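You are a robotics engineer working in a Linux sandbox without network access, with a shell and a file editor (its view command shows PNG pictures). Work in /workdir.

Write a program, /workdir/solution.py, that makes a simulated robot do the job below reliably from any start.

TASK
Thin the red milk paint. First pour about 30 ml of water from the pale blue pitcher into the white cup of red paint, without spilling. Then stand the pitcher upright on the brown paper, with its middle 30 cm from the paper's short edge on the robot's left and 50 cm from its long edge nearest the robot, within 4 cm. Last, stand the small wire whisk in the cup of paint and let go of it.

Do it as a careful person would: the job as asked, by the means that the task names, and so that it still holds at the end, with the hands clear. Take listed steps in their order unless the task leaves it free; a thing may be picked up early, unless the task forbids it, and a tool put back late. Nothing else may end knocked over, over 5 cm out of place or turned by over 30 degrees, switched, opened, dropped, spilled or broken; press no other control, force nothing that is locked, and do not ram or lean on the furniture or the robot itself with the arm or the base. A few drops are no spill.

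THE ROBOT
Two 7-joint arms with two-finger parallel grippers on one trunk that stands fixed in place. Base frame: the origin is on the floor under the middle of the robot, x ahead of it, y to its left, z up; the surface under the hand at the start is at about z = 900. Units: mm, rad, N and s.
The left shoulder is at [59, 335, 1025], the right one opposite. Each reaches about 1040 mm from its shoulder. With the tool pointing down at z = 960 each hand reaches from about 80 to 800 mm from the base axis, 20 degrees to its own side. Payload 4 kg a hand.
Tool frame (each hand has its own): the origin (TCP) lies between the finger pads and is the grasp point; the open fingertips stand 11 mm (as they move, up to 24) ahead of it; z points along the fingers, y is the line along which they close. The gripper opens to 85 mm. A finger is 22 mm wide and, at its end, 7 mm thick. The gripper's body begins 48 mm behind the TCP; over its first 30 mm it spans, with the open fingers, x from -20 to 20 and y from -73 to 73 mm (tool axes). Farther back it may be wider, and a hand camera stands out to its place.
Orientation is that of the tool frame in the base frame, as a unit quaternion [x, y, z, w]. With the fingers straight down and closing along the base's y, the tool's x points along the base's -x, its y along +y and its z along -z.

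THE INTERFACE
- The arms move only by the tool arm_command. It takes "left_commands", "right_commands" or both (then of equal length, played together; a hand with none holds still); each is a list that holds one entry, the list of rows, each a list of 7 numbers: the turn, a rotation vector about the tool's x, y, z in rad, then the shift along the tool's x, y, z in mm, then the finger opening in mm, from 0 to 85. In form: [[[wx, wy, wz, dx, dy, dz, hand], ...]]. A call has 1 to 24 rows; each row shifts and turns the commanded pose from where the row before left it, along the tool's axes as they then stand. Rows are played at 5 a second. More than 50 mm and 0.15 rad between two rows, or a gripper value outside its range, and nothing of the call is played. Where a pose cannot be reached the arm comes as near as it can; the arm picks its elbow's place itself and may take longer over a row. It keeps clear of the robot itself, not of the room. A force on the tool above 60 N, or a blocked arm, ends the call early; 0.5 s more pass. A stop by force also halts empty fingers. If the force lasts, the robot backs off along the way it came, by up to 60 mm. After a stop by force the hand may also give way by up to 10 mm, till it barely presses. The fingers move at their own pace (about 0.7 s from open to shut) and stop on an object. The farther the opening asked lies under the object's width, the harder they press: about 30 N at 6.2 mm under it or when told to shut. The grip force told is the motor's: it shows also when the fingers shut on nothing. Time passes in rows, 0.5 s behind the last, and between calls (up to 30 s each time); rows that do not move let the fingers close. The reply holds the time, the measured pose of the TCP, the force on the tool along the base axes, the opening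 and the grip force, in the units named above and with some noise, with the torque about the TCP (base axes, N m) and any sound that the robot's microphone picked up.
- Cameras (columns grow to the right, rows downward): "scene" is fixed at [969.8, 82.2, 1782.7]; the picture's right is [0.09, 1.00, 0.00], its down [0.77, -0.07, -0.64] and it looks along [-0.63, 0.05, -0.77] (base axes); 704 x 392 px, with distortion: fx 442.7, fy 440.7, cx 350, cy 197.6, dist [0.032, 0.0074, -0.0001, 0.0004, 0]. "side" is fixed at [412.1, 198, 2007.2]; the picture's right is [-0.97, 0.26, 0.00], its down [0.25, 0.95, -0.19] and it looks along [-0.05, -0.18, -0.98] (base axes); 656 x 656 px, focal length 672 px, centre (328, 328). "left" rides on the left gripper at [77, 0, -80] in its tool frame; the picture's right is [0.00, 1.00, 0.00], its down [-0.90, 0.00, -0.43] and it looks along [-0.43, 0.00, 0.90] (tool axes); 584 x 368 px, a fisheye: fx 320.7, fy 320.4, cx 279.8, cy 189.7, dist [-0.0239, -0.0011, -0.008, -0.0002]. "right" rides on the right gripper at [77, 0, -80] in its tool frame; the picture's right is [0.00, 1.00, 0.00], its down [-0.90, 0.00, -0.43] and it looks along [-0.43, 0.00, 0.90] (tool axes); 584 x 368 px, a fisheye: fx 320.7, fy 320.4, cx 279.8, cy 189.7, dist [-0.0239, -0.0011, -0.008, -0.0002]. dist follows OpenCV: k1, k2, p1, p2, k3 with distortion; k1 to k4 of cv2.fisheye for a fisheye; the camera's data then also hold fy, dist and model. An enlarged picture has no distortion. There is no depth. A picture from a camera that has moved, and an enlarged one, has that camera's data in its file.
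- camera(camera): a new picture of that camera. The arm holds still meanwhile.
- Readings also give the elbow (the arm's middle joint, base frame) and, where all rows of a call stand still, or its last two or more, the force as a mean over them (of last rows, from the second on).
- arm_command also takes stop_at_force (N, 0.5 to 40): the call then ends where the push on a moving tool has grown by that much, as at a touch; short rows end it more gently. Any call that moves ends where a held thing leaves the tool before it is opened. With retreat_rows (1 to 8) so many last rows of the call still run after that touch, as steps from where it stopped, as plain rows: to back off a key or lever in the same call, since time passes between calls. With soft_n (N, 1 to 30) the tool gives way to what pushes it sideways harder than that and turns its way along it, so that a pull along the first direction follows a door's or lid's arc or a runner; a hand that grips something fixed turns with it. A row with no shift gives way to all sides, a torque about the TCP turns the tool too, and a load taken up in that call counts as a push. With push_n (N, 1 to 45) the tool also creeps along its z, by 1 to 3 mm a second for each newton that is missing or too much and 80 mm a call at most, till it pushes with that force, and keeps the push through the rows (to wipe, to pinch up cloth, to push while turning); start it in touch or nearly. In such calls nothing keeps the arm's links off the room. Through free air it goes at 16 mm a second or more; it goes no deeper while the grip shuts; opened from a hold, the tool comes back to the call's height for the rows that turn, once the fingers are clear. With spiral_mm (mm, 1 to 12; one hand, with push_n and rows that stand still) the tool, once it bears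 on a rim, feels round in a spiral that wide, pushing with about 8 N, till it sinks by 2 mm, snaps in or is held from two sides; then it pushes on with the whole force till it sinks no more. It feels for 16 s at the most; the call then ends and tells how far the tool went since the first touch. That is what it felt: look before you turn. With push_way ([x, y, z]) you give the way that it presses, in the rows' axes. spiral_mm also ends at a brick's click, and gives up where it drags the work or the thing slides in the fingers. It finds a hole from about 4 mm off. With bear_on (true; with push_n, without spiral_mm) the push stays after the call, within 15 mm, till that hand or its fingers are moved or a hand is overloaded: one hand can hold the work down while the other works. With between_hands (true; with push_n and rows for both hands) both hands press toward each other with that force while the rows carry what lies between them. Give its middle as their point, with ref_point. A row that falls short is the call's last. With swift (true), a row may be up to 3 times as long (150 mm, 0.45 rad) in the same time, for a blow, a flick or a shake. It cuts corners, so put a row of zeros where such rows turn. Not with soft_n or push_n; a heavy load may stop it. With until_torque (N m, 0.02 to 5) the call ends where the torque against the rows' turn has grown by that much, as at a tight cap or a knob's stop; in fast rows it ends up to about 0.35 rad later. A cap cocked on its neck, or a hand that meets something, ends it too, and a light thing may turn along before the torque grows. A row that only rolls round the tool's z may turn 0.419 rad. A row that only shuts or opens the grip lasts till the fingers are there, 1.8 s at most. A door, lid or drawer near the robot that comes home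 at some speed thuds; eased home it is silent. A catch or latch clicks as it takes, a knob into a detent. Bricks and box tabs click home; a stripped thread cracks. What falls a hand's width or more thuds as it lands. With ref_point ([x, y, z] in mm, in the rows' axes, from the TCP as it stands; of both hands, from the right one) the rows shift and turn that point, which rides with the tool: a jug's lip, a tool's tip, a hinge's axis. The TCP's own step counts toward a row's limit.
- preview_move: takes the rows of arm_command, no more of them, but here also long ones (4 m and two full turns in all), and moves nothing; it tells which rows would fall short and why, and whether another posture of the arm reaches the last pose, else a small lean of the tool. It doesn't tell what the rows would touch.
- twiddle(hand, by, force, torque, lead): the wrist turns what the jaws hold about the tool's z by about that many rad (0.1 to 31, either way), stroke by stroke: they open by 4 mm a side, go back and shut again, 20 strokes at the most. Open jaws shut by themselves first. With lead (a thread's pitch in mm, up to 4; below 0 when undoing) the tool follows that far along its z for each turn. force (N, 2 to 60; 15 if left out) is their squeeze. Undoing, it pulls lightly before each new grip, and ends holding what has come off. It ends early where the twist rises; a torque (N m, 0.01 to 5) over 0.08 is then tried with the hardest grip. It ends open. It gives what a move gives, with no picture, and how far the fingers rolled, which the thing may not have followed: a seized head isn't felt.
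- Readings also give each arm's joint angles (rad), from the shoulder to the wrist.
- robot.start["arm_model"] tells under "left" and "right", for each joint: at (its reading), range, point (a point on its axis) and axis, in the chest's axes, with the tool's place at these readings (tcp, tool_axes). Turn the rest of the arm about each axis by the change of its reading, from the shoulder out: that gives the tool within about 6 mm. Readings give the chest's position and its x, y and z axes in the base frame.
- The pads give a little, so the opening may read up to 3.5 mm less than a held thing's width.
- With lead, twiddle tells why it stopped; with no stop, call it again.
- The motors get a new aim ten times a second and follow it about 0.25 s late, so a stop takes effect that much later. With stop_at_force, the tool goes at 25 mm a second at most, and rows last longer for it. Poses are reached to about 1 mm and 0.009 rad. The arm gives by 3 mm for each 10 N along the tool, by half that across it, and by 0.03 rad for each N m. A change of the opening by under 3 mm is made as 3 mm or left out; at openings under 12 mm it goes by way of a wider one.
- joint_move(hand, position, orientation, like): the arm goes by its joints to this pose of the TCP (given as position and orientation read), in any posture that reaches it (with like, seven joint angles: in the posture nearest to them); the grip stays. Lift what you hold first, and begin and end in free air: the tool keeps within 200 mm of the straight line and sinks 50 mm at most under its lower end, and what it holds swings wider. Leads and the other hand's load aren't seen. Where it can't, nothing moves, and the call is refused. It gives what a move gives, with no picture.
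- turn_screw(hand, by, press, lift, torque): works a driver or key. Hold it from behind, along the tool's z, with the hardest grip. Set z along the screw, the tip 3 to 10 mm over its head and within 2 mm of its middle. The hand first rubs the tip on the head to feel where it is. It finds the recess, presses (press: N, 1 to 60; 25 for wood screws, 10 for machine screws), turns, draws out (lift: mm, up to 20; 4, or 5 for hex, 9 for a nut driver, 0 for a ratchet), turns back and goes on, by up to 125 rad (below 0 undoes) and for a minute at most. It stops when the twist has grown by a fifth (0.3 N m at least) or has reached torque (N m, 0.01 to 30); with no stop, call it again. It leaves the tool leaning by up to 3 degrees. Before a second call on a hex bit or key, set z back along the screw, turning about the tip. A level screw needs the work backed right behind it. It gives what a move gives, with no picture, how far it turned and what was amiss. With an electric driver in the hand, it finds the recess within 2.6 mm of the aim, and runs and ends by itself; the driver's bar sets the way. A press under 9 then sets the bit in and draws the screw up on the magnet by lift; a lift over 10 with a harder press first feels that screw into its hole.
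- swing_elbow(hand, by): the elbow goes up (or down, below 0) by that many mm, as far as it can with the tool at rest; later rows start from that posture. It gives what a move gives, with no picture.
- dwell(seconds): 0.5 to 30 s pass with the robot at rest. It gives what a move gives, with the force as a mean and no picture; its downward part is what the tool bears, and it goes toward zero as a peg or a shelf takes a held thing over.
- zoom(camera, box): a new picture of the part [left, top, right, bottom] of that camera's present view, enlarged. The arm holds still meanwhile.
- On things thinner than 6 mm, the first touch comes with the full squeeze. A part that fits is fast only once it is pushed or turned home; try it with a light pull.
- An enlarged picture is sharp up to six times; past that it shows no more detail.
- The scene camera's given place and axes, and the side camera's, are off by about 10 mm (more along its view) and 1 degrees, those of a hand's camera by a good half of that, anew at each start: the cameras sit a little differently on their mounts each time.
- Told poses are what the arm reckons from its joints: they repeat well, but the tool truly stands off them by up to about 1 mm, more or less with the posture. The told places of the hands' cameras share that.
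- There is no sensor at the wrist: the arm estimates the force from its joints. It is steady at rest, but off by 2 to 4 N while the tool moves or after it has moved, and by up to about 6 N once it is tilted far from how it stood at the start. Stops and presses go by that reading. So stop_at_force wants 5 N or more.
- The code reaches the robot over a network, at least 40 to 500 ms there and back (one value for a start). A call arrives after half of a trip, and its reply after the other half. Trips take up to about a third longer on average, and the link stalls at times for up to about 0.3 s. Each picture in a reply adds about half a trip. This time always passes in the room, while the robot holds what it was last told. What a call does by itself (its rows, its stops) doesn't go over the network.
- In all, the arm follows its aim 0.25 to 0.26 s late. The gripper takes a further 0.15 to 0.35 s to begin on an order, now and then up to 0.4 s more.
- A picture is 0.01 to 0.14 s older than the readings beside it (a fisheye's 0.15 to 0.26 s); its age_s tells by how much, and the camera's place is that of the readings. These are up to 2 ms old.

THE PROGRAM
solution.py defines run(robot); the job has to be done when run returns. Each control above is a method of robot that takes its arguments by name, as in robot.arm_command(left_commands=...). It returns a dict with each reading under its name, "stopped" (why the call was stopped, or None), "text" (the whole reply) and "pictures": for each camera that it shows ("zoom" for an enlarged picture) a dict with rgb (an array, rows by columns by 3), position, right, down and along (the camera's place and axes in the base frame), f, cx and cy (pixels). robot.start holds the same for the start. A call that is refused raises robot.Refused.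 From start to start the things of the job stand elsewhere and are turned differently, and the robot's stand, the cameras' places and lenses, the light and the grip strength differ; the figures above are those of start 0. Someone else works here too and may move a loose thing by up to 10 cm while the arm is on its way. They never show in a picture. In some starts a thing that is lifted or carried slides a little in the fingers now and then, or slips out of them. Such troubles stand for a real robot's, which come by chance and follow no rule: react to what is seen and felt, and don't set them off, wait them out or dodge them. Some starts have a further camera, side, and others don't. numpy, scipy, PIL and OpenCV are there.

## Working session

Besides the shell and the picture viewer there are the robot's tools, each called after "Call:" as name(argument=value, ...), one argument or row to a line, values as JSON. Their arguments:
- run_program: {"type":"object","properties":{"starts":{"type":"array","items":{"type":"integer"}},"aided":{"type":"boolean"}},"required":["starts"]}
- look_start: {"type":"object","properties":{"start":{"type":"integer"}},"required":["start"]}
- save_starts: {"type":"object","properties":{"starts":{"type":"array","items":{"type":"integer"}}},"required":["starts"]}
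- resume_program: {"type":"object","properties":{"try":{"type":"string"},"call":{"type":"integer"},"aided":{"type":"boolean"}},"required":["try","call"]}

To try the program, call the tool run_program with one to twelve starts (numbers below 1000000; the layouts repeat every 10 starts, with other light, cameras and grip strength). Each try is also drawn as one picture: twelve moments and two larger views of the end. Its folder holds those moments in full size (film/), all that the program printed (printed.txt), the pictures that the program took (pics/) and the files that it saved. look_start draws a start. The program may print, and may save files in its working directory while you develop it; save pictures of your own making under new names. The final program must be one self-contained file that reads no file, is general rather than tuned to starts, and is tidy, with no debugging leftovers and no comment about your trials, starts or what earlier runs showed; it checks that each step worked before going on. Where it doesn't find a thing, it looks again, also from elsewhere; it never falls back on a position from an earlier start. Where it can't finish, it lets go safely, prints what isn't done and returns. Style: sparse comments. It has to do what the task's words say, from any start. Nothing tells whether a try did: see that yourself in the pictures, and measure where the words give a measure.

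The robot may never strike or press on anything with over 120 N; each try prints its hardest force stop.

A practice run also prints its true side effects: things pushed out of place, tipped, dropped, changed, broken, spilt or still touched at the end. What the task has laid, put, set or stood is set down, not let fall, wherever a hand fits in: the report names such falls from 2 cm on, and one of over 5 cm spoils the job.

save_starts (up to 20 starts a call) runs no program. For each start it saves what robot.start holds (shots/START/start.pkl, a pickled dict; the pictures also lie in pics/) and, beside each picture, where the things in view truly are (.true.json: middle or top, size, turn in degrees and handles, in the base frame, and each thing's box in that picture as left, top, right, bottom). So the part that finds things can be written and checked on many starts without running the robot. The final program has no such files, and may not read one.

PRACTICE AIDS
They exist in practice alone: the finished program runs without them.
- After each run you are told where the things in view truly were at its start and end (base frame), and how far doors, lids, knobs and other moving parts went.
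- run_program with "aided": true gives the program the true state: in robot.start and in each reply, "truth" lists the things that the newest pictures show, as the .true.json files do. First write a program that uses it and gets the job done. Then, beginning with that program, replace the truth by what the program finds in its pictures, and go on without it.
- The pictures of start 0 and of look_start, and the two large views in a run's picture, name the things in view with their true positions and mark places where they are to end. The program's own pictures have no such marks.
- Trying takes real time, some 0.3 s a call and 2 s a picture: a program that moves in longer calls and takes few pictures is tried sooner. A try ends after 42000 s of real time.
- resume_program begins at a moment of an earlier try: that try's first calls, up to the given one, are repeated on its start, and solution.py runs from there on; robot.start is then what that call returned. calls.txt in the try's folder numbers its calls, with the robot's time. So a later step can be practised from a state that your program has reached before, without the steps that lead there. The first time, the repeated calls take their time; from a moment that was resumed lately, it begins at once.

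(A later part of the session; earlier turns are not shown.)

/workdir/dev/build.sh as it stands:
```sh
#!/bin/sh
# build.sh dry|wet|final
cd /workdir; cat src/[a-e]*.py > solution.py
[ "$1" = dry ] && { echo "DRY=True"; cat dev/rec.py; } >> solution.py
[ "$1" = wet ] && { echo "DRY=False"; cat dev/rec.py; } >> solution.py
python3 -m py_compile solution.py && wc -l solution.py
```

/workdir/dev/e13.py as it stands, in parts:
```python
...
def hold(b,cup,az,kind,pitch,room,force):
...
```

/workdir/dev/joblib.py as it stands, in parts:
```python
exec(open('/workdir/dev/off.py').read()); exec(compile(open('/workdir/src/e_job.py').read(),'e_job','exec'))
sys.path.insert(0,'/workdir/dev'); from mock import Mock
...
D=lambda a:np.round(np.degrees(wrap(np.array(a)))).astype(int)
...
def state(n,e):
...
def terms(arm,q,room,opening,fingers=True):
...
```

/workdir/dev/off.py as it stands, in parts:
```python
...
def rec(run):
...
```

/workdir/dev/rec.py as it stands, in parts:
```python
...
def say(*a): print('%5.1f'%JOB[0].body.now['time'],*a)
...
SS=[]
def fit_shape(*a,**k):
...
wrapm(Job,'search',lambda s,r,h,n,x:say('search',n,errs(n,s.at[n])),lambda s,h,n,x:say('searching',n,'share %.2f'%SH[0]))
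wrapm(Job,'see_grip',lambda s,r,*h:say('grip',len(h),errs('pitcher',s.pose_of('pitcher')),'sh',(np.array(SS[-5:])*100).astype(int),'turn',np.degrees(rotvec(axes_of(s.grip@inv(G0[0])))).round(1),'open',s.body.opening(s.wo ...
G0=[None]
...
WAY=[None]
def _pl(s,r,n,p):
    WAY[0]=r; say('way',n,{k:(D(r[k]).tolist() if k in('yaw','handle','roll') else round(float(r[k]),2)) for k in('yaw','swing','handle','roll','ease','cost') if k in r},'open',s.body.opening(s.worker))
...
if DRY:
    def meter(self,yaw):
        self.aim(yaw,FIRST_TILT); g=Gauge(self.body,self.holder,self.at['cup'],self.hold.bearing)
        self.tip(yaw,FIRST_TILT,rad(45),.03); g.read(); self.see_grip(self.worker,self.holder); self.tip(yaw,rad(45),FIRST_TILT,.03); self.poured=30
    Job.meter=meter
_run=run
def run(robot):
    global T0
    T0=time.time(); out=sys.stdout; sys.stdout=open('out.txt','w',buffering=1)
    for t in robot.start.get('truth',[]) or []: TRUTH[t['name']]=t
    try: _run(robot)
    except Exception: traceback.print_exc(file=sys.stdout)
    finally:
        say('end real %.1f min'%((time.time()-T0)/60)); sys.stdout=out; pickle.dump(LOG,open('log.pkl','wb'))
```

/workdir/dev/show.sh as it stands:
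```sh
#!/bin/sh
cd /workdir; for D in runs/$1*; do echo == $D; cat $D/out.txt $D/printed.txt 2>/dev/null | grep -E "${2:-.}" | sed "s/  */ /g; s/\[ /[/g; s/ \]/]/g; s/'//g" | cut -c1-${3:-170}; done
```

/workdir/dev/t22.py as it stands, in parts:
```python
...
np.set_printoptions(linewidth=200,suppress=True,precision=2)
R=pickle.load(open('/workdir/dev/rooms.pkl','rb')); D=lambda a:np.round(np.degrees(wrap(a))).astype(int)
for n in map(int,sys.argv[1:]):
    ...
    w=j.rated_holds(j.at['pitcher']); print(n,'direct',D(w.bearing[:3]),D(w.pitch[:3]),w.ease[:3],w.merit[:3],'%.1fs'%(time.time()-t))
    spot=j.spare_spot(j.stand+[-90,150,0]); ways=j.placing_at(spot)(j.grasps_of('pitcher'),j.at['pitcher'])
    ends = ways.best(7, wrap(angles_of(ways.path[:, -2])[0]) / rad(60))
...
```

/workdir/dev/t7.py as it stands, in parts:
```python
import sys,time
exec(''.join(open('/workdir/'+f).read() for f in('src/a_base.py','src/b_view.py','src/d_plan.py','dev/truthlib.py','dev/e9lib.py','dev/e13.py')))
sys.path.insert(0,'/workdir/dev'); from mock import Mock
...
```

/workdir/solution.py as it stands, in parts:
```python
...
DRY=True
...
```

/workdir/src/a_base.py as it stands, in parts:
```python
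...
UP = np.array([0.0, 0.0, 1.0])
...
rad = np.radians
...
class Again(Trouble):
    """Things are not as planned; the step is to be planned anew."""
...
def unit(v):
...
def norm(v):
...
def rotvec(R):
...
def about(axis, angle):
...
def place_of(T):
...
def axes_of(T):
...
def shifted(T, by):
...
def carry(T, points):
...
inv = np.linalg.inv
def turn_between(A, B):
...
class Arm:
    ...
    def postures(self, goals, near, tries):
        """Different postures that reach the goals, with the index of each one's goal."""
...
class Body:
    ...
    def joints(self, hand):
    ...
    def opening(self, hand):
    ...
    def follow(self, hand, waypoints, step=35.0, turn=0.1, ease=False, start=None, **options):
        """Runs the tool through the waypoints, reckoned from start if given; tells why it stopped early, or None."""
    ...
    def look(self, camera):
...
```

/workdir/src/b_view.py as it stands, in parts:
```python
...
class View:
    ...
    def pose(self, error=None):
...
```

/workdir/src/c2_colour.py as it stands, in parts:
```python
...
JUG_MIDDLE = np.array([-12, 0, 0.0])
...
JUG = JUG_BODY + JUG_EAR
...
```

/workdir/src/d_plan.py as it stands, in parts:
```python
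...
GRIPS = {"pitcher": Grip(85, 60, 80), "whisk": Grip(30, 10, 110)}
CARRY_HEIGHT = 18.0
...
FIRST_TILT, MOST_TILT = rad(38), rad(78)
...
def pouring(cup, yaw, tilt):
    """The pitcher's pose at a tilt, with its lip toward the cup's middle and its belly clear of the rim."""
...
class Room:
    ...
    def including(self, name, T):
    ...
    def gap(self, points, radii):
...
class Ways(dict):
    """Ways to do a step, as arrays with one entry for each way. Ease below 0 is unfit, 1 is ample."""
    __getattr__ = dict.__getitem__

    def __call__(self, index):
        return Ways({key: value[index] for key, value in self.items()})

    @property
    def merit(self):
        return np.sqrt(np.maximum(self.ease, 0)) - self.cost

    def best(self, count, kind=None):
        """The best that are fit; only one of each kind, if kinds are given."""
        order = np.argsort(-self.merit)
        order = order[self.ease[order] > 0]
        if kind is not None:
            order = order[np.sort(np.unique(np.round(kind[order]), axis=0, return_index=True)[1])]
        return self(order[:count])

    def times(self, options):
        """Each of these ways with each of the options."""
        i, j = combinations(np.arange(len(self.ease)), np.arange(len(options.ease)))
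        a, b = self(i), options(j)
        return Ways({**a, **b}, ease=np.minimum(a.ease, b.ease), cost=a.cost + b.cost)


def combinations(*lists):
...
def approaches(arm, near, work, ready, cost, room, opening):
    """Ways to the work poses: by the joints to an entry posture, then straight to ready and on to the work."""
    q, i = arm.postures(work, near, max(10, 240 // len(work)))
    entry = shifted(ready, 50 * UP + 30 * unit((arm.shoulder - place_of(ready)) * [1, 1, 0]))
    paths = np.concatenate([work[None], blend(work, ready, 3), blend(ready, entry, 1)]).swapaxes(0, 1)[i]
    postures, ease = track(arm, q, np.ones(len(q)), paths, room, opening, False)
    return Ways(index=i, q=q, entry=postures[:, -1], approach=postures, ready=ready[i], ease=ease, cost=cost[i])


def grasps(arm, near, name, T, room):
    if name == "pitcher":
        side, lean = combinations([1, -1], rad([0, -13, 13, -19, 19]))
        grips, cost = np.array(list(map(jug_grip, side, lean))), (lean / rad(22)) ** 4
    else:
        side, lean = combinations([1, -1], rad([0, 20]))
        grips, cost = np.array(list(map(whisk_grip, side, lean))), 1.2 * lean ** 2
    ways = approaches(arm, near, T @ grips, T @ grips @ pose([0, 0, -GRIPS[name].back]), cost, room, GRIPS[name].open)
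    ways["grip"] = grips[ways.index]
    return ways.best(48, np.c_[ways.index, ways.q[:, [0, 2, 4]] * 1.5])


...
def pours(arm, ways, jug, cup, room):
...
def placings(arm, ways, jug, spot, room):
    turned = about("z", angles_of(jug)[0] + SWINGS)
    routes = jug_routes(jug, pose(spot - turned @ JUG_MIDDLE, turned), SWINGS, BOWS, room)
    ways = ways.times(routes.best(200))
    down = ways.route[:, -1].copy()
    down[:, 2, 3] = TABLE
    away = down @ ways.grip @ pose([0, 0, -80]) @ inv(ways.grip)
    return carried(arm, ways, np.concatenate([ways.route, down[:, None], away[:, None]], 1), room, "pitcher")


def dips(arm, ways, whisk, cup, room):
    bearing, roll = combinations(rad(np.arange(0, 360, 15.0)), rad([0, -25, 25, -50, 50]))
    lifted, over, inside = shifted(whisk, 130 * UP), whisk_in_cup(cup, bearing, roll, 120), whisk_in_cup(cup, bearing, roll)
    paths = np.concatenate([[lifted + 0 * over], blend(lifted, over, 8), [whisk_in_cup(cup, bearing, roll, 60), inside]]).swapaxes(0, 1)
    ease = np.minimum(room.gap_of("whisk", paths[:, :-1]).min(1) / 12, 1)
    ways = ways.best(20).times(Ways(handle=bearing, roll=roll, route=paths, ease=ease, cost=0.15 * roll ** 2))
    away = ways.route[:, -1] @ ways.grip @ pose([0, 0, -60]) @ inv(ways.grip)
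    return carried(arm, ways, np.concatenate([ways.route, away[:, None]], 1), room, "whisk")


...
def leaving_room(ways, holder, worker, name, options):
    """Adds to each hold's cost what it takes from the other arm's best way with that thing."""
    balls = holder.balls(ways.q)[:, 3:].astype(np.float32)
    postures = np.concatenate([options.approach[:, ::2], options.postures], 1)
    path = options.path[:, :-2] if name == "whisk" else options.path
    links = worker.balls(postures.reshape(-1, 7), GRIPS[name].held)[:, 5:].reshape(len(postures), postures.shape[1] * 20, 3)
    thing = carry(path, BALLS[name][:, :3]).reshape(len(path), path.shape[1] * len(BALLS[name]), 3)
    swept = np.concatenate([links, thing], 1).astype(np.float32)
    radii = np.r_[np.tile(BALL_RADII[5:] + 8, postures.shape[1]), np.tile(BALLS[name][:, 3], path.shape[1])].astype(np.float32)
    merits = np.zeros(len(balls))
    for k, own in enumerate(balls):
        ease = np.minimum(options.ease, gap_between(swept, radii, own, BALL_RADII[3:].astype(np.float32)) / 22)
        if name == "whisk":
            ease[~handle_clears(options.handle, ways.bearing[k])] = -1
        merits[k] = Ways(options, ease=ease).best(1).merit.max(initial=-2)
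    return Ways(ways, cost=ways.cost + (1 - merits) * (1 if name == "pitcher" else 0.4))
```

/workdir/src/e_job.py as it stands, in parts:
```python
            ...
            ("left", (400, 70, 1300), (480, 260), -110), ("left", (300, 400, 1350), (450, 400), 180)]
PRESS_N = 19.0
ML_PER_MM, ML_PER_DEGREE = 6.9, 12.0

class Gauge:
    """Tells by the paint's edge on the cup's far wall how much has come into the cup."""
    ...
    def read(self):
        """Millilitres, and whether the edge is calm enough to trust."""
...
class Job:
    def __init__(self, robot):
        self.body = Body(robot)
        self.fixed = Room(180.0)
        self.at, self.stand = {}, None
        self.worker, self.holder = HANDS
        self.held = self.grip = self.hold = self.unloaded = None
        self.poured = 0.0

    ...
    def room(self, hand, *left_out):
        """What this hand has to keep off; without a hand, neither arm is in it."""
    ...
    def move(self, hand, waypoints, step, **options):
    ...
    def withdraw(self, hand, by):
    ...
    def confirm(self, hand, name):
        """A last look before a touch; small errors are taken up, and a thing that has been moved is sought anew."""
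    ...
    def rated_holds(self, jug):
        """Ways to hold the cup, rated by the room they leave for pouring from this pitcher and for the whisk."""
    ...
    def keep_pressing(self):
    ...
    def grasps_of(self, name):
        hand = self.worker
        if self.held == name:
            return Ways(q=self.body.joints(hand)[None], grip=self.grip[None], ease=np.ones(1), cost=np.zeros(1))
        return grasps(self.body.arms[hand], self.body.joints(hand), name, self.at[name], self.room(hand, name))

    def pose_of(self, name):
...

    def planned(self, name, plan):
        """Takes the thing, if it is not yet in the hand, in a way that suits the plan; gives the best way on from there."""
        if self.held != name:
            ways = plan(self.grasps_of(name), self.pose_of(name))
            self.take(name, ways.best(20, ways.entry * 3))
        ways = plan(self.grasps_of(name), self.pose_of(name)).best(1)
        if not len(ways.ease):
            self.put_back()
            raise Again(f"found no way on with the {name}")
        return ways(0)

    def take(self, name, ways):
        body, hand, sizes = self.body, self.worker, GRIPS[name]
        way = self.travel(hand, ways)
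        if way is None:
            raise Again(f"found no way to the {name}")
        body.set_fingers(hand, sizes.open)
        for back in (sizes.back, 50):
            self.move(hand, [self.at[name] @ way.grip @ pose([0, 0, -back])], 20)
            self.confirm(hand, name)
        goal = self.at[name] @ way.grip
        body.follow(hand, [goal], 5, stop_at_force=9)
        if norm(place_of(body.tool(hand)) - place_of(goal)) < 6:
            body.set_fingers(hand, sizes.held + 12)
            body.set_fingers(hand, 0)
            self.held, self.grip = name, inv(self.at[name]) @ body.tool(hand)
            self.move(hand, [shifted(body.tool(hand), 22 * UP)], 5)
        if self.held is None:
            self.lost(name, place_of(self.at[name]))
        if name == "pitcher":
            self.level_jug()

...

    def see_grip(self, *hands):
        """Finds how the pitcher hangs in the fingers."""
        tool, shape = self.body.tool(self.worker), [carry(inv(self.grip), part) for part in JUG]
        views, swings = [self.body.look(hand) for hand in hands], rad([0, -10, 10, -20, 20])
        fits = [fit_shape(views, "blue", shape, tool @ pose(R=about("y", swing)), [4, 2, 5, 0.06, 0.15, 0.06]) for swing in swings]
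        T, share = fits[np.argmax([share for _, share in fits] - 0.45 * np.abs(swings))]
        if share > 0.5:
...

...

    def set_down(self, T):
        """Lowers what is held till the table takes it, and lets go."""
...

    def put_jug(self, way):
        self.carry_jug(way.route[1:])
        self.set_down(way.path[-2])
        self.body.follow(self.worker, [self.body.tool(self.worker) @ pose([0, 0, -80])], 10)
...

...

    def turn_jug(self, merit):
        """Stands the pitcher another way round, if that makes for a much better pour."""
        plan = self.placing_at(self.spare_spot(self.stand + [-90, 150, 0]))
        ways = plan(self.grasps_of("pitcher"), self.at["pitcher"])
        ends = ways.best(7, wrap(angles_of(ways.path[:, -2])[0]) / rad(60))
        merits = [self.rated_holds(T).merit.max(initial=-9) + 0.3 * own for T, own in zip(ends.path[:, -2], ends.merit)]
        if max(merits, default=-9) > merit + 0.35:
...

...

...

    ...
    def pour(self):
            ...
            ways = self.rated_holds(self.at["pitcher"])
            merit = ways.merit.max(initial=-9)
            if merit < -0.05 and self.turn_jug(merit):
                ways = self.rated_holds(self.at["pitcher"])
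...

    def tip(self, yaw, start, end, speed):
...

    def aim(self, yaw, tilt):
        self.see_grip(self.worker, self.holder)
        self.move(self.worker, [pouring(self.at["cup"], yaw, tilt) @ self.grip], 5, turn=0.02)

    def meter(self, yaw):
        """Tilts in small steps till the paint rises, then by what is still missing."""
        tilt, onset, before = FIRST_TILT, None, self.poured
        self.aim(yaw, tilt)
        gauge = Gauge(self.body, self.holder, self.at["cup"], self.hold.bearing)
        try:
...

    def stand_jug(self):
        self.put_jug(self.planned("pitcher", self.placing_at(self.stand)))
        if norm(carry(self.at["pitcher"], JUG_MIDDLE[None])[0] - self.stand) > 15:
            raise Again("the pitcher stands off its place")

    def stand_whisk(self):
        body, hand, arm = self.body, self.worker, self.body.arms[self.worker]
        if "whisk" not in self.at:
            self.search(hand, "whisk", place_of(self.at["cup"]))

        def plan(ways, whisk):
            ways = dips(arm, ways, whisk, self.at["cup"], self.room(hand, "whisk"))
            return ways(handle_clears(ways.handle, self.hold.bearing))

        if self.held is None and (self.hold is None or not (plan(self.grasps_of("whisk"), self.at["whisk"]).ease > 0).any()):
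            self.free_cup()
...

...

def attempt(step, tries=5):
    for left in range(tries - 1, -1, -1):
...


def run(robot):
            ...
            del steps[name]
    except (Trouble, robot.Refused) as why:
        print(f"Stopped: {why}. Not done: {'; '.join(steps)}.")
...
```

```bash
cd /workdir; dev/show.sh 029_start101 'holds|travel|press|way ' 150; dev/show.sh 029_start105 'holds|travel|press|way ' 150;  cat > dev/t29.py <<'E'
exec(open('/workdir/dev/joblib.py').read())
for n in (101,105,100):
    L=rec('029_start%d'%n); e=[e for e in L if e['tag']=='confirm' and e['camera']=='left'][0]; e0=[e for e in L if e['tag']=='confirm'][0]
    e=dict(e); e['q']={'left':e0['q']['left'],'right':e['q']['right']}; j=state(n,e); arm=j.body.arms['left']
    for k in range(3):
        g=j.grasps_of('pitcher'); w=pours(arm,g,j.at['pitcher'],j.at['cup'],j.room('left','pitcher','cup')); w=w.best(6,w.entry*3)
        print(n,len(g.ease),np.bincount(g.index),[(int(i),int(y),round(a,2),round(c,2)) for i,y,a,c in zip(w.index,D(w.yaw),w.ease.tolist(),w.cost.tolist())])
E
python -W ignore dev/t29.py
```

```text
== runs/029_start101
 49.2 holds 89 [-100] [0.31]
 70.6 travel right {index: 53.0, bearing: -100, ease: 1.0, cost: 0.85}
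 85.2 press -100 16 [2.3 -0.6 20.8] 1.9
 90.3 travel left {index: 6.0, yaw: 161, ease: 0.0, cost: 0.26}
Trying again: found no way on with the pitcher.
121.8 holds 110 [-100] [0.61]
130.9 travel left {index: 6.0, yaw: 170, ease: 0.37, cost: 0.23}
143.7 way pitcher {yaw: 170, swing: 1.05, ease: 0.85, cost: 0.07} open 59.1
163.3 way pitcher {swing: 0.21, ease: 1.0, cost: 0.01} open 59.1
190.7 travel left {index: 0.0, handle: 15, roll: 25, ease: 0.33, cost: 0.12}
202.6 way whisk {handle: 15, roll: 25, ease: 0.31, cost: 0.03} open 10.0
== runs/029_start105
 52.6 holds 75 [-100] [0.19]
 73.7 travel right {index: 52.0, bearing: -100, ease: 0.84, cost: 0.87}
 90.4 press -100 8 [-2.2 -0.9 16.7] -1.4
103.0 travel left {index: 3.0, yaw: 159, ease: 0.18, cost: 0.84}
120.8 way pitcher {yaw: 171, swing: 1.68, ease: 0.44, cost: 0.29} open 59.7
146.6 way pitcher {swing: -1.05, ease: 1.0, cost: 0.06} open 59.7
183.1 travel left {index: 0.0, handle: 15, roll: 25, ease: 0.35, cost: 0.17}
196.3 way whisk {handle: 15, roll: 25, ease: 0.36, cost: 0.03} open 10.1
101 48 [11  8  0  8  0  6  0  8  0  7] [(7, 173, 0.23, 0.19), (1, -175, 0.05, 0.2), (0, -163, 0.01, 0.08)]
101 48 [ 7 10  0  0  0 11  0 11  0  9] [(1, -175, 0.05, 0.2), (0, -163, 0.01, 0.08)]
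101 48 [ 8  9  0  5  0 10  0  9  0  7] [(5, 173, 0.13, 0.07), (7, 173, 0.13, 0.19), (1, -175, 0.05, 0.2)]
105 48 [ 7  8  0  9  0  6  0 10  0  8] [(0, -165, 0.34, 0.21), (7, 171, 0.37, 0.27), (1, 171, 0.16, 0.41), (5, 159, 0.03, 0.31), (3, 159, 0.17, 0.86)]
105 48 [ 6  7  0  5  0 11  0 10  0  9] [(5, -177, 0.35, 0.15), (0, -165, 0.17, 0.3), (5, 159, 0.09, 0.31)]
105 48 [7 9 0 8 0 8 0 8 0 8] [(5, -177, 0.58, 0.3), (7, 171, 0.48, 0.41), (1, 171, 0.18, 0.27)]
100 48 [ 8  5  0 12  0  8  0  9  0  6] [(0, 171, 0.27, 0.11), (7, 171, 0.27, 0.23), (0, 171, 0.27, 0.26), (7, 3, 0.3, 0.35), (1, -177, 0.19, 0.38), (9, 3, 0.52, 0.71)]
100 48 [6 8 0 7 0 9 0 9 0 9] [(5, -177, 0.61, 0.26), (7, 3, 0.32, 0.28), (0, -165, 0.23, 0.26), (7, -177, 0.3, 0.38), (7, 3, 0.14, 0.35), (7, 171, 0.14, 0.38)]
100 44 [6 8 0 7 0 7 0 9 0 7] [(5, -177, 0.54, 0.12), (0, 171, 0.27, 0.11), (7, 171, 0.27, 0.2), (7, 171, 0.27, 0.2), (7, 3, 0.35, 0.28), (1, 171, 0.14, 0.2)]
```

```bash
cd /workdir; cat > dev/t29.py <<'E'
exec(open('/workdir/dev/joblib.py').read())
def grasps2(arm, near, name, T, room,N,bins,tries):
    side, lean = combinations([1, -1], rad([0, -13, 13, -19, 19]))
    grips, cost = np.array(list(map(jug_grip, side, lean))), (lean / rad(22)) ** 4
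    op=arm.postures; arm.postures=lambda g,n,t:op(g,n,tries)
    ways = approaches(arm, near, T @ grips, T @ grips @ pose([0, 0, -GRIPS[name].back]), cost, room, GRIPS[name].open); del arm.postures
    ways["grip"] = grips[ways.index]
    return ways.best(N, np.c_[ways.index, ways.q[:, [0, 2, 4]] * bins])
for n in map(int,sys.argv[1:]):
    L=rec('029_start%d'%n); e=[e for e in L if e['tag']=='confirm' and e['camera']=='left' and e['bearing'] is not None][0]; e0=[e for e in L if e['tag']=='confirm' and e['camera']=='right'][0]
    e=dict(e); e['q']={'left':e0['q']['left'],'right':e['q']['right']}; j=state(n,e); arm=j.body.arms['left']; room=j.room('left','pitcher','cup')
    for N,bins,tries in ((48,1.5,24),(120,3,60),(300,6,120)):
        out=[];t=time.time()
        for k in range(3):
            g=grasps2(arm,j.body.joints('left'),'pitcher',j.at['pitcher'],j.room('left','pitcher'),N,bins,tries); w=pours(arm,g,j.at['pitcher'],j.at['cup'],room).best(1)
            if len(w.ease):
                T=terms(arm,w.postures[0],room.including('cup',j.at['cup']),60); s,c=np.unravel_index(T.argmin(),T.shape)
                out.append('n%d i%d y%d e%.2f m%.2f %s@%d %.2f'%(len(g.ease),w.index[0],D(w.yaw[0]),w.ease[0],w.merit[0],['slack','stretch','own','room'][c],s,T.min()))
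        print(n,N,' | '.join(out),'%.1fs'%((time.time()-t)/3))
E
python -W ignore dev/t29.py 101 105 103 > /tmp/a.txt & python -W ignore dev/t29.py 100 106 108 > /tmp/b.txt; wait; cat /tmp/a.txt /tmp/b.txt
```

```text
101 48 n48 i7 y173 e0.23 m0.29 room@18 0.23 | n48 i1 y-175 e0.05 m0.03 room@18 0.05 | n48 i5 y173 e0.13 m0.29 slack@1 0.42 2.0s
101 120 n120 i5 y173 e0.38 m0.54 room@18 0.86 | n120 i7 y173 e0.23 m0.29 room@18 0.23 | n120 i0 y-163 e0.01 m-0.01 room@18 0.01 4.8s
101 300 n252 i5 y173 e0.85 m0.85 room@18 0.86 | n278 i5 y173 e0.86 m0.86 room@18 0.86 | n285 i5 y173 e0.38 m0.54 room@18 0.86 10.4s
105 48 n48 i0 y-165 e0.34 m0.37 own@18 0.34 | n48 i5 y-177 e0.35 m0.44 stretch@6 0.40 | n48 i5 y-177 e0.58 m0.46 own@18 0.58 2.1s
105 120 n120 i7 y171 e0.76 m0.58 slack@18 0.76 | n111 i7 y171 e0.55 m0.47 own@18 0.55 | n109 i5 y-177 e0.47 m0.38 own@18 0.47 4.9s
105 300 n235 i5 y-177 e0.41 m0.34 own@18 0.41 | n230 i7 y171 e0.77 m0.60 slack@18 0.77 | n225 i7 y171 e0.62 m0.52 own@18 0.62 10.0s
103 48 n48 i7 y-2 e0.41 m0.29 room@18 0.41 | n48 i7 y-2 e0.41 m0.29 room@18 0.41 | n48 i7 y-2 e0.41 m0.29 room@18 0.41 1.4s
103 120 n120 i7 y-14 e0.54 m0.36 room@18 0.54 | n120 i7 y-2 e0.41 m0.29 room@18 0.41 | n120 i7 y-2 e0.41 m0.29 room@18 0.41 2.9s
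103 300 n300 i7 y-2 e0.41 m0.29 room@18 0.41 | n300 i7 y-2 e0.41 m0.29 room@18 0.41 | n300 i7 y-2 e0.41 m0.29 room@18 0.41 6.7s
100 48 n48 i0 y171 e0.27 m0.42 room@18 0.36 | n48 i5 y-177 e0.61 m0.52 own@18 0.61 | n44 i5 y-177 e0.54 m0.62 own@18 0.54 2.1s
100 120 n112 i5 y-177 e0.30 m0.43 slack@18 0.46 | n109 i0 y171 e0.27 m0.42 own@18 0.33 | n110 i5 y-177 e0.60 m0.66 own@18 0.73 4.9s
100 300 n214 i5 y-177 e0.72 m0.59 own@18 0.80 | n244 i5 y-177 e0.61 m0.60 own@18 0.61 | n215 i5 y-177 e0.30 m0.44 slack@18 0.47 9.8s
106 48 n36 i1 y-9 e0.53 m0.44 slack@18 0.53 | n32 i1 y-9 e0.61 m0.49 slack@18 0.62 | n28 i1 y3 e0.58 m0.47 slack@14 0.95 1.0s
106 120 n64 i1 y3 e0.63 m0.51 slack@14 0.81 | n74 i1 y3 e0.51 m0.43 slack@18 0.73 | n80 i1 y3 e0.67 m0.53 slack@14 0.69 1.8s
106 300 n150 i1 y3 e0.64 m0.52 slack@14 0.76 | n140 i1 y3 e0.61 m0.49 slack@4 0.61 | n146 i1 y3 e0.65 m0.52 slack@14 0.65 3.4s
108 48 n48 i7 y10 e0.66 m0.47 room@18 0.66 | n48 i7 y10 e0.66 m0.47 room@18 0.66 | n48 i7 y10 e0.66 m0.47 room@18 0.66 2.1s
108 120 n120 i7 y10 e0.66 m0.47 room@18 0.66 | n120 i7 y10 e0.66 m0.47 room@18 0.66 | n120 i7 y10 e0.66 m0.47 room@18 0.66 4.5s
108 300 n267 i7 y10 e0.66 m0.47 room@18 0.66 | n292 i7 y10 e0.66 m0.47 room@18 0.66 | n295 i7 y10 e0.66 m0.47 room@18 0.66 10.7s
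```

```bash
cd /workdir; cp -r src old/src2; python - <<'E'
def sub(f,a,b,n=1):
    s=open(f).read(); assert s.count(a)>=1,(f,a); open(f,'w').write(s.replace(a,b) if n==0 else s.replace(a,b,n))
def between(f,a,b,new):
    s=open(f).read(); i=s.index(a); j=s.index(b,i); open(f,'w').write(s[:i]+new+s[j:])
P='src/d_plan.py'; J='src/e_job.py'
sub(P,"q, i = arm.postures(work, near, max(10, 240 // len(work)))","q, i = arm.postures(work, near, max(10, 600 // len(work)))")
sub(P,"return ways.best(48, np.c_[ways.index, ways.q[:, [0, 2, 4]] * 1.5])","return ways.best(110, np.c_[ways.index, ways.q[:, [0, 2, 4]] * 3])")
sub(P,"away = down @ ways.grip @ pose([0, 0, -80]) @ inv(ways.grip)","away = down @ ways.grip @ pose([0, 0, -65]) @ inv(ways.grip)")
sub(P,"ways = ways.best(20).times(Ways(handle","ways = ways.best(24, np.c_[ways.index, ways.q[:, [0, 2, 4]] * 1.5] if \"index\" in ways else None).times(Ways(handle")
sub(P,'''    def best(self, count, kind=None):''','''    @property
    def top(self):
        return self.merit[self.ease > 0].max(initial=-2)

    def best(self, count, kind=None):''')
sub(P,"Ways(options, ease=ease).best(1).merit.max(initial=-2)","Ways(options, ease=ease).top")
sub(P,'''ways.best(24, np.c_[ways.index, ways.q[:, [0, 2, 4]] * 1.5] if "index" in ways else None)''','''ways.best(24, np.c_[ways.index, ways.q[:, [0, 2, 4]] * 1.5])''')
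sub(J,"return Ways(q=self.body.joints(hand)[None], grip=self.grip[None], ease=np.ones(1), cost=np.zeros(1))","return Ways(index=np.zeros(1), q=self.body.joints(hand)[None], grip=self.grip[None], ease=np.ones(1), cost=np.zeros(1))")
sub(J,"self.held = self.grip = self.hold = self.unloaded = None","self.held = self.taken = self.grip = self.hold = self.unloaded = None")
sub(J,'''            ways = plan(self.grasps_of(name), self.pose_of(name))
            self.take(name, ways.best(20, ways.entry * 3))
''','''            ways = plan(self.grasps_of(name), self.at[name])
            for _ in range(2):
                if ways.top < 0.4:
                    ways = max(ways, plan(self.grasps_of(name), self.at[name]), key=lambda ways: ways.top)
            self.take(name, ways.best(20, ways.entry * 3))
''')
sub(J,"            self.held, self.grip = name, inv(self.at[name]) @ body.tool(hand)\n","            self.held = name\n            self.grip = self.taken = inv(self.at[name]) @ body.tool(hand)\n            self.width = body.opening(hand)\n")
between(J,"    def see_grip(self","    def set_down(self",'''    def see_grip(self):
        """Finds how the pitcher hangs in the fingers: most likely as it was taken, else as it was last, or swung."""
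        view, tool = self.body.look(self.worker), self.body.tool(self.worker)
        guesses = [(self.taken, 0.4, 0.0)] + [(self.grip @ pose(R=about("y", swing)), 1.0, 0.06 + 0.4 * abs(swing))
                                              for swing in rad([0, -10, 10, -20, 20])]
        best = 0.68
        for grip, looseness, doubt in guesses:
            shape = [carry(inv(grip), part) for part in JUG]
            T, share = fit_shape([view], "blue", shape, tool, looseness * np.array([5, 2, 6, 0.06, 0.15, 0.06]))
            if share - doubt > best:
                best, self.grip = share - doubt, grip @ inv(T) @ tool

    def mind_grip(self):
        """A pitcher that has slid in the fingers is set down, to be taken anew."""
        slide = inv(self.taken) @ self.grip
        if norm(place_of(slide)) > 10 or norm(rotvec(axes_of(slide))) > rad(11) or self.width - self.body.opening(self.worker) > 2.5:
            self.put_back()
            raise Again("the pitcher slid in the fingers")

    def level_jug(self):
        self.see_grip()
        self.mind_grip()
        self.move(self.worker, [shifted(self.at["pitcher"], CARRY_HEIGHT * UP) @ self.grip], 6, turn=0.04)

    def carry_jug(self, route, mindful=False):
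        """In stages, with a look at the grip after each."""
        for stage in np.array_split(route, 3):
            self.move(self.worker, stage @ self.grip, 22, turn=0.08, ease=True)
            self.see_grip()
            if mindful:
                self.mind_grip()

''')
between(J,"    def put_jug(self","    def turn_jug(self",'''    def leave_jug(self, T):
        self.set_down(T)
        self.body.follow(self.worker, [self.body.tool(self.worker) @ pose([0, 0, -70])], 10)
        self.confirm(self.worker, "pitcher")
        self.withdraw(self.worker, 10)

    def put_jug(self, way):
        self.carry_jug(way.route[1:])
        self.leave_jug(way.path[-2])

    def placing_at(self, spot):
        return lambda ways, jug: placings(self.body.arms[self.worker], ways, jug, spot, self.room(self.worker, "pitcher"))

    def spare_spot(self, near):
        """A free place on the paper for the pitcher, well within reach."""
        spots = self.stand + np.stack(combinations(np.arange(-300, 81, 20.0), np.arange(-300, 221, 20.0), 0), -1)
        free = self.room(self.worker, "pitcher").gap(spots[:, None] + 110 * UP, np.zeros(1)) > 108
        reach = norm((spots - self.body.arms[self.worker].shoulder)[:, :2])
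        return spots[(norm(spots - near) + 1e3 * ~free + 3 * np.maximum(reach - 570, 0)).argmin()]

    def put_back(self):
        if self.held is None:
            return
        T, now = self.at[self.held], self.pose_of(self.held)
        if self.held == "pitcher":
            if norm(place_of(now) - place_of(T)) < 50 and norm(turn_between(now, T)) < 0.5:
                return self.leave_jug(T)
            for spot in (self.spare_spot(place_of(now)), self.spare_spot(self.stand + ASIDE), place_of(T)):
                ways = self.placing_at(spot)(self.grasps_of("pitcher"), now).best(1)
                if len(ways.ease):
                    return self.put_jug(ways(0))
        self.move(self.worker, [shifted(self.body.tool(self.worker), 70 * UP), shifted(T, 90 * UP) @ self.grip], 15, turn=0.06)
        self.set_down(T)
        self.withdraw(self.worker, 80)

''')
sub(J,"self.spare_spot(self.stand + [-90, 150, 0])","self.spare_spot(self.stand + ASIDE)")
sub(J,"PRESS_N = 19.0\n","ASIDE = np.array([-90, 150, 0])\nPRESS_N = 19.0\n")
sub(J,"[self.rated_holds(T).merit.max(initial=-9) + 0.3 * own","[self.rated_holds(T).top + 0.3 * own")
sub(J,'''            merit = ways.merit.max(initial=-9)
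            if merit < -0.05 and self.turn_jug(merit):''','''            if ways.top < -0.05 and self.turn_jug(ways.top):''')
sub(J,"        self.carry_jug(way.route[1:])\n        self.keep_pressing()","        self.carry_jug(way.route[1:], mindful=True)\n        self.keep_pressing()")
between(J,"    def aim(self","    def meter(self","")
sub(J,"        self.aim(yaw, tilt)\n","        self.move(self.worker, [pouring(self.at[\"cup\"], yaw, tilt) @ self.grip], 5, turn=0.02)\n")
between(J,"    def stand_jug(self","    def stand_whisk(self",'''    def stand_jug(self):
        inward = unit((self.body.arms[self.worker].shoulder - self.stand) * [1, 1, 0])

        def plan(ways, jug):
            first = self.placing_at(self.stand + 8 * inward)(ways, jug)
            return first if first.top > 0.1 else self.placing_at(self.stand + 20 * inward)(ways, jug)

        self.put_jug(self.planned("pitcher", plan))
        if norm(carry(self.at["pitcher"], JUG_MIDDLE[None])[0] - self.stand) > 28:
            raise Again("the pitcher stands off its place")

''')
sub(J,"not (plan(self.grasps_of(\"whisk\"), self.at[\"whisk\"]).ease > 0).any()","plan(self.grasps_of(\"whisk\"), self.at[\"whisk\"]).top < -1")
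sub(J,"def attempt(step, tries=5):","def attempt(step, tries=8):")
sub(J,"    except (Trouble, robot.Refused) as why:","    except Exception as why:",0)
sub(J,"self.held = self.taken = self.grip = self.hold","self.held = self.taken = self.grip = self.width = self.hold")
R='dev/rec.py'
sub(R,"'sh',(np.array(SS[-5:])*100).astype(int),'turn',np.degrees(rotvec(axes_of(s.grip@inv(G0[0])))).round(1)","'sh',(np.array(SS[-6:])*100).astype(int),'turn',np.degrees(rotvec(axes_of(s.grip@inv(s.taken)))).round(1),'mm %.1f'%norm(place_of(inv(s.taken)@s.grip))")
sub(R,"say('grip',len(h),","say('grip',")
between(R,"if DRY:","_run=run","""if DRY:
    def meter(self,yaw):
        self.move(self.worker,[pouring(self.at['cup'],yaw,FIRST_TILT)@self.grip],5,turn=.02); g=Gauge(self.body,self.holder,self.at['cup'],self.hold.bearing)
        self.tip(yaw,FIRST_TILT,rad(45),.03); g.read(); self.tip(yaw,rad(45),FIRST_TILT,.03); self.poured=30
    Job.meter=meter
_att=attempt
def attempt(*a):
    try: return _att(*a)
    except Exception as e:
        if not isinstance(e,Trouble): traceback.print_exc(file=sys.stdout)
        raise
""")
E
cat > dev/t27.py <<'E'
exec(open('/workdir/dev/joblib.py').read())
for n,t in ((107,192.7),(54,132.9),(107,223.6),(107,169.4)):
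    L=rec('029_start%d'%n); e=[e for e in L if e['time']<=t+.1][-1]; j=state(n,e); arm=j.body.arms['left']; room=j.room('left','pitcher'); jug=j.pose_of('pitcher')
    inward = unit((arm.shoulder - j.stand) * [1, 1, 0]); g=j.grasps_of('pitcher'); t0=time.time()
    print(n,[round(j.placing_at(j.stand+k*inward)(g,jug).top,2) for k in (8,20)],[(s.round(),round(j.placing_at(s)(g,jug).top,2)) for s in (j.spare_spot(place_of(jug)), j.spare_spot(j.stand + ASIDE), place_of(j.at['pitcher']))],time.time()-t0)
E
python -W ignore dev/t27.py; sed -i 's/spot=j.spare_spot(j.stand+\[-90,150,0\])/spot=j.spare_spot(j.stand+ASIDE)/; s/rooms.pkl/rooms2.pkl/; s/=R\[n\]/=R[100+n]/' dev/t22.py; python -W ignore dev/t22.py 7 3 > /tmp/a.txt & python -W ignore dev/t22.py 8 1 >/tmp/b.txt; wait; cat /tmp/a.txt /tmp/b.txt
```

```text
107 [np.float64(-2.0), np.float64(-2.0)] [(array([472., -83., 900.]), np.float64(0.34)), (array([612., 257., 900.]), np.float64(0.67)), (array([603., 262., 900.]), np.float64(0.73))] 2.4827098846435547
54 [np.float64(0.37), np.float64(0.47)] [(array([603., 198., 900.]), np.float64(0.73)), (array([563., 258., 900.]), np.float64(0.83)), (array([551., 295., 900.]), np.float64(0.92))] 2.5546340942382812
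107 [np.float64(-2.0), np.float64(0.25)] [(array([472., -83., 900.]), np.float64(0.39)), (array([612., 257., 900.]), np.float64(0.27)), (array([473., -91., 900.]), np.float64(0.42))] 14.677811861038208
107 [np.float64(0.87), np.float64(0.86)] [(array([612., 257., 900.]), np.float64(1.0)), (array([612., 257., 900.]), np.float64(1.0)), (array([603., 263., 900.]), np.float64(1.0))] 47.21083474159241
7 direct [-60 -70 -70] [8 8 8] [1.   0.68 0.68] [-0.18 -0.37 -0.37] 6.1s
   relay [611.59 257.08 900.  ] [-171  177 -147  141  -87  -27] [0.43 0.42 0.42 0.4  0.39 0.32] [ 0.16  0.17  0.15  0.19 -0.39 -0.43] 60.1s
3 direct [-70 170 -60] [8 8 8] [0.38 0.05 0.68] [-0.28 -0.39 -0.39] 5.7s
   relay [560.97 158.53 900.  ] [-136 -160  -88  176  140   80   20] [1.   0.99 0.98 0.98 0.96 0.93 0.73] [-0.28 -0.07 -0.34  0.   -0.09 -0.06  0.1 ] 54.5s
8 direct [-70 -70 -80] [16 16  8] [0.86 0.86 0.62] [-0.91 -0.91 -0.91] 5.8s
   relay [562.48 257.98 900.  ] [ -70  -94 -154  -22  170  146   86] [0.88 0.87 0.84 0.83 0.83 0.82 0.4 ] [-0.4  -0.51 -0.05 -0.72 -0.03 -0.03  0.11] 69.8s
1 direct [-110  -70  -70] [8 8 8] [0.88 1.   1.  ] [0.39 0.38 0.38] 9.6s
   relay [561.94 258.83 900.  ] [  89  101  161 -175 -139  -67   29] [0.99 0.98 0.96 0.95 0.93 0.92 0.87] [0.34 0.35 0.56 0.59 0.51 0.49 0.05] 85.1s
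```

```bash
cd /workdir; python - <<'E'
def sub(f,a,b,n=1):
    s=open(f).read(); assert s.count(a)>=1,(f,a); open(f,'w').write(s.replace(a,b) if n==0 else s.replace(a,b,n))
J='src/e_job.py'
sub(J,"    def put_back(self):","    def put_back(self, soon=False):")
sub(J,"for spot in (self.spare_spot(place_of(now)), self.spare_spot(self.stand + ASIDE), place_of(T)):","near, aside = self.spare_spot(place_of(now)), self.spare_spot(self.stand + ASIDE)\n            for spot in [near] * soon + [aside, place_of(T), near]:")
sub(J,'''            self.put_back()
            raise Again("the pitcher slid''','''            self.put_back(soon=True)
            raise Again("the pitcher slid''')
sub(J,'''            self.take(name, ways.best(20, ways.entry * 3))
''','''            aside = self.spare_spot(self.stand + ASIDE)
            if name == "pitcher" and ways.top < -1 and norm(place_of(self.at[name]) - aside) > 60:
                plan, ways = None, self.placing_at(aside)(self.grasps_of(name), self.at[name])
            self.take(name, ways.best(20, ways.entry * 3))
''')
sub(J,'''        ways = plan(self.grasps_of(name), self.pose_of(name)).best(1)
        if not len(ways.ease):
            self.put_back()
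            raise Again(f"found no way on with the {name}")
        return ways(0)
''','''        ways = plan(self.grasps_of(name), self.pose_of(name))
        if ways.top < -1:
            self.put_back()
            raise Again(f"found no way on with the {name}")
        return ways.best(1)(0)
''')
sub(J,'''                plan, ways = None, self.placing_at(aside)(self.grasps_of(name), self.at[name])
''','''                self.put_jug(self.planned(name, self.placing_at(aside), False))
                raise Again("the pitcher had to be moved first")
''')
sub(J,'''if name == "pitcher" and ways.top < -1 and norm''','''if name == "pitcher" and relay and ways.top < -1 and norm''')
sub(J,"def planned(self, name, plan):","def planned(self, name, plan, relay=True):")
sub('dev/rec.py',"def _pl(s,r,n,p):","def _pl(s,r,n,*p):")
E
sed -n '/def planned/,/def check_grip/p' src/e_job.py; dev/build.sh wet; python -m pyflakes solution.py 2>/dev/null | head
```

```text
    def planned(self, name, plan, relay=True):
        """Takes the thing, if it is not yet in the hand, in a way that suits the plan; gives the best way on from there."""
        if self.held != name:
            ways = plan(self.grasps_of(name), self.at[name])
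            for _ in range(2):
                if ways.top < 0.4:
                    ways = max(ways, plan(self.grasps_of(name), self.at[name]), key=lambda ways: ways.top)
            aside = self.spare_spot(self.stand + ASIDE)
            if name == "pitcher" and relay and ways.top < -1 and norm(place_of(self.at[name]) - aside) > 60:
                self.put_jug(self.planned(name, self.placing_at(aside), False))
                raise Again("the pitcher had to be moved first")
            self.take(name, ways.best(20, ways.entry * 3))
        ways = plan(self.grasps_of(name), self.pose_of(name))
        if ways.top < -1:
            self.put_back()
            raise Again(f"found no way on with the {name}")
        return ways.best(1)(0)

    def take(self, name, ways):
        body, hand, sizes = self.body, self.worker, GRIPS[name]
        way = self.travel(hand, ways)
        if way is None:
            raise Again(f"found no way to the {name}")
        body.set_fingers(hand, sizes.open)
        for back in (sizes.back, 50):
            self.move(hand, [self.at[name] @ way.grip @ pose([0, 0, -back])], 20)
            self.confirm(hand, name)
        goal = self.at[name] @ way.grip
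        body.follow(hand, [goal], 5, stop_at_force=9)
        if norm(place_of(body.tool(hand)) - place_of(goal)) < 6:
            body.set_fingers(hand, sizes.held + 12)
            body.set_fingers(hand, 0)
            self.held = name
            self.grip = self.taken = inv(self.at[name]) @ body.tool(hand)
            self.width = body.opening(hand)
            self.move(hand, [shifted(body.tool(hand), 22 * UP)], 5)
        if self.held is None:
            self.lost(name, place_of(self.at[name]))
        if name == "pitcher":
            self.level_jug()

    def check_grip(self):
1615 solution.py
```

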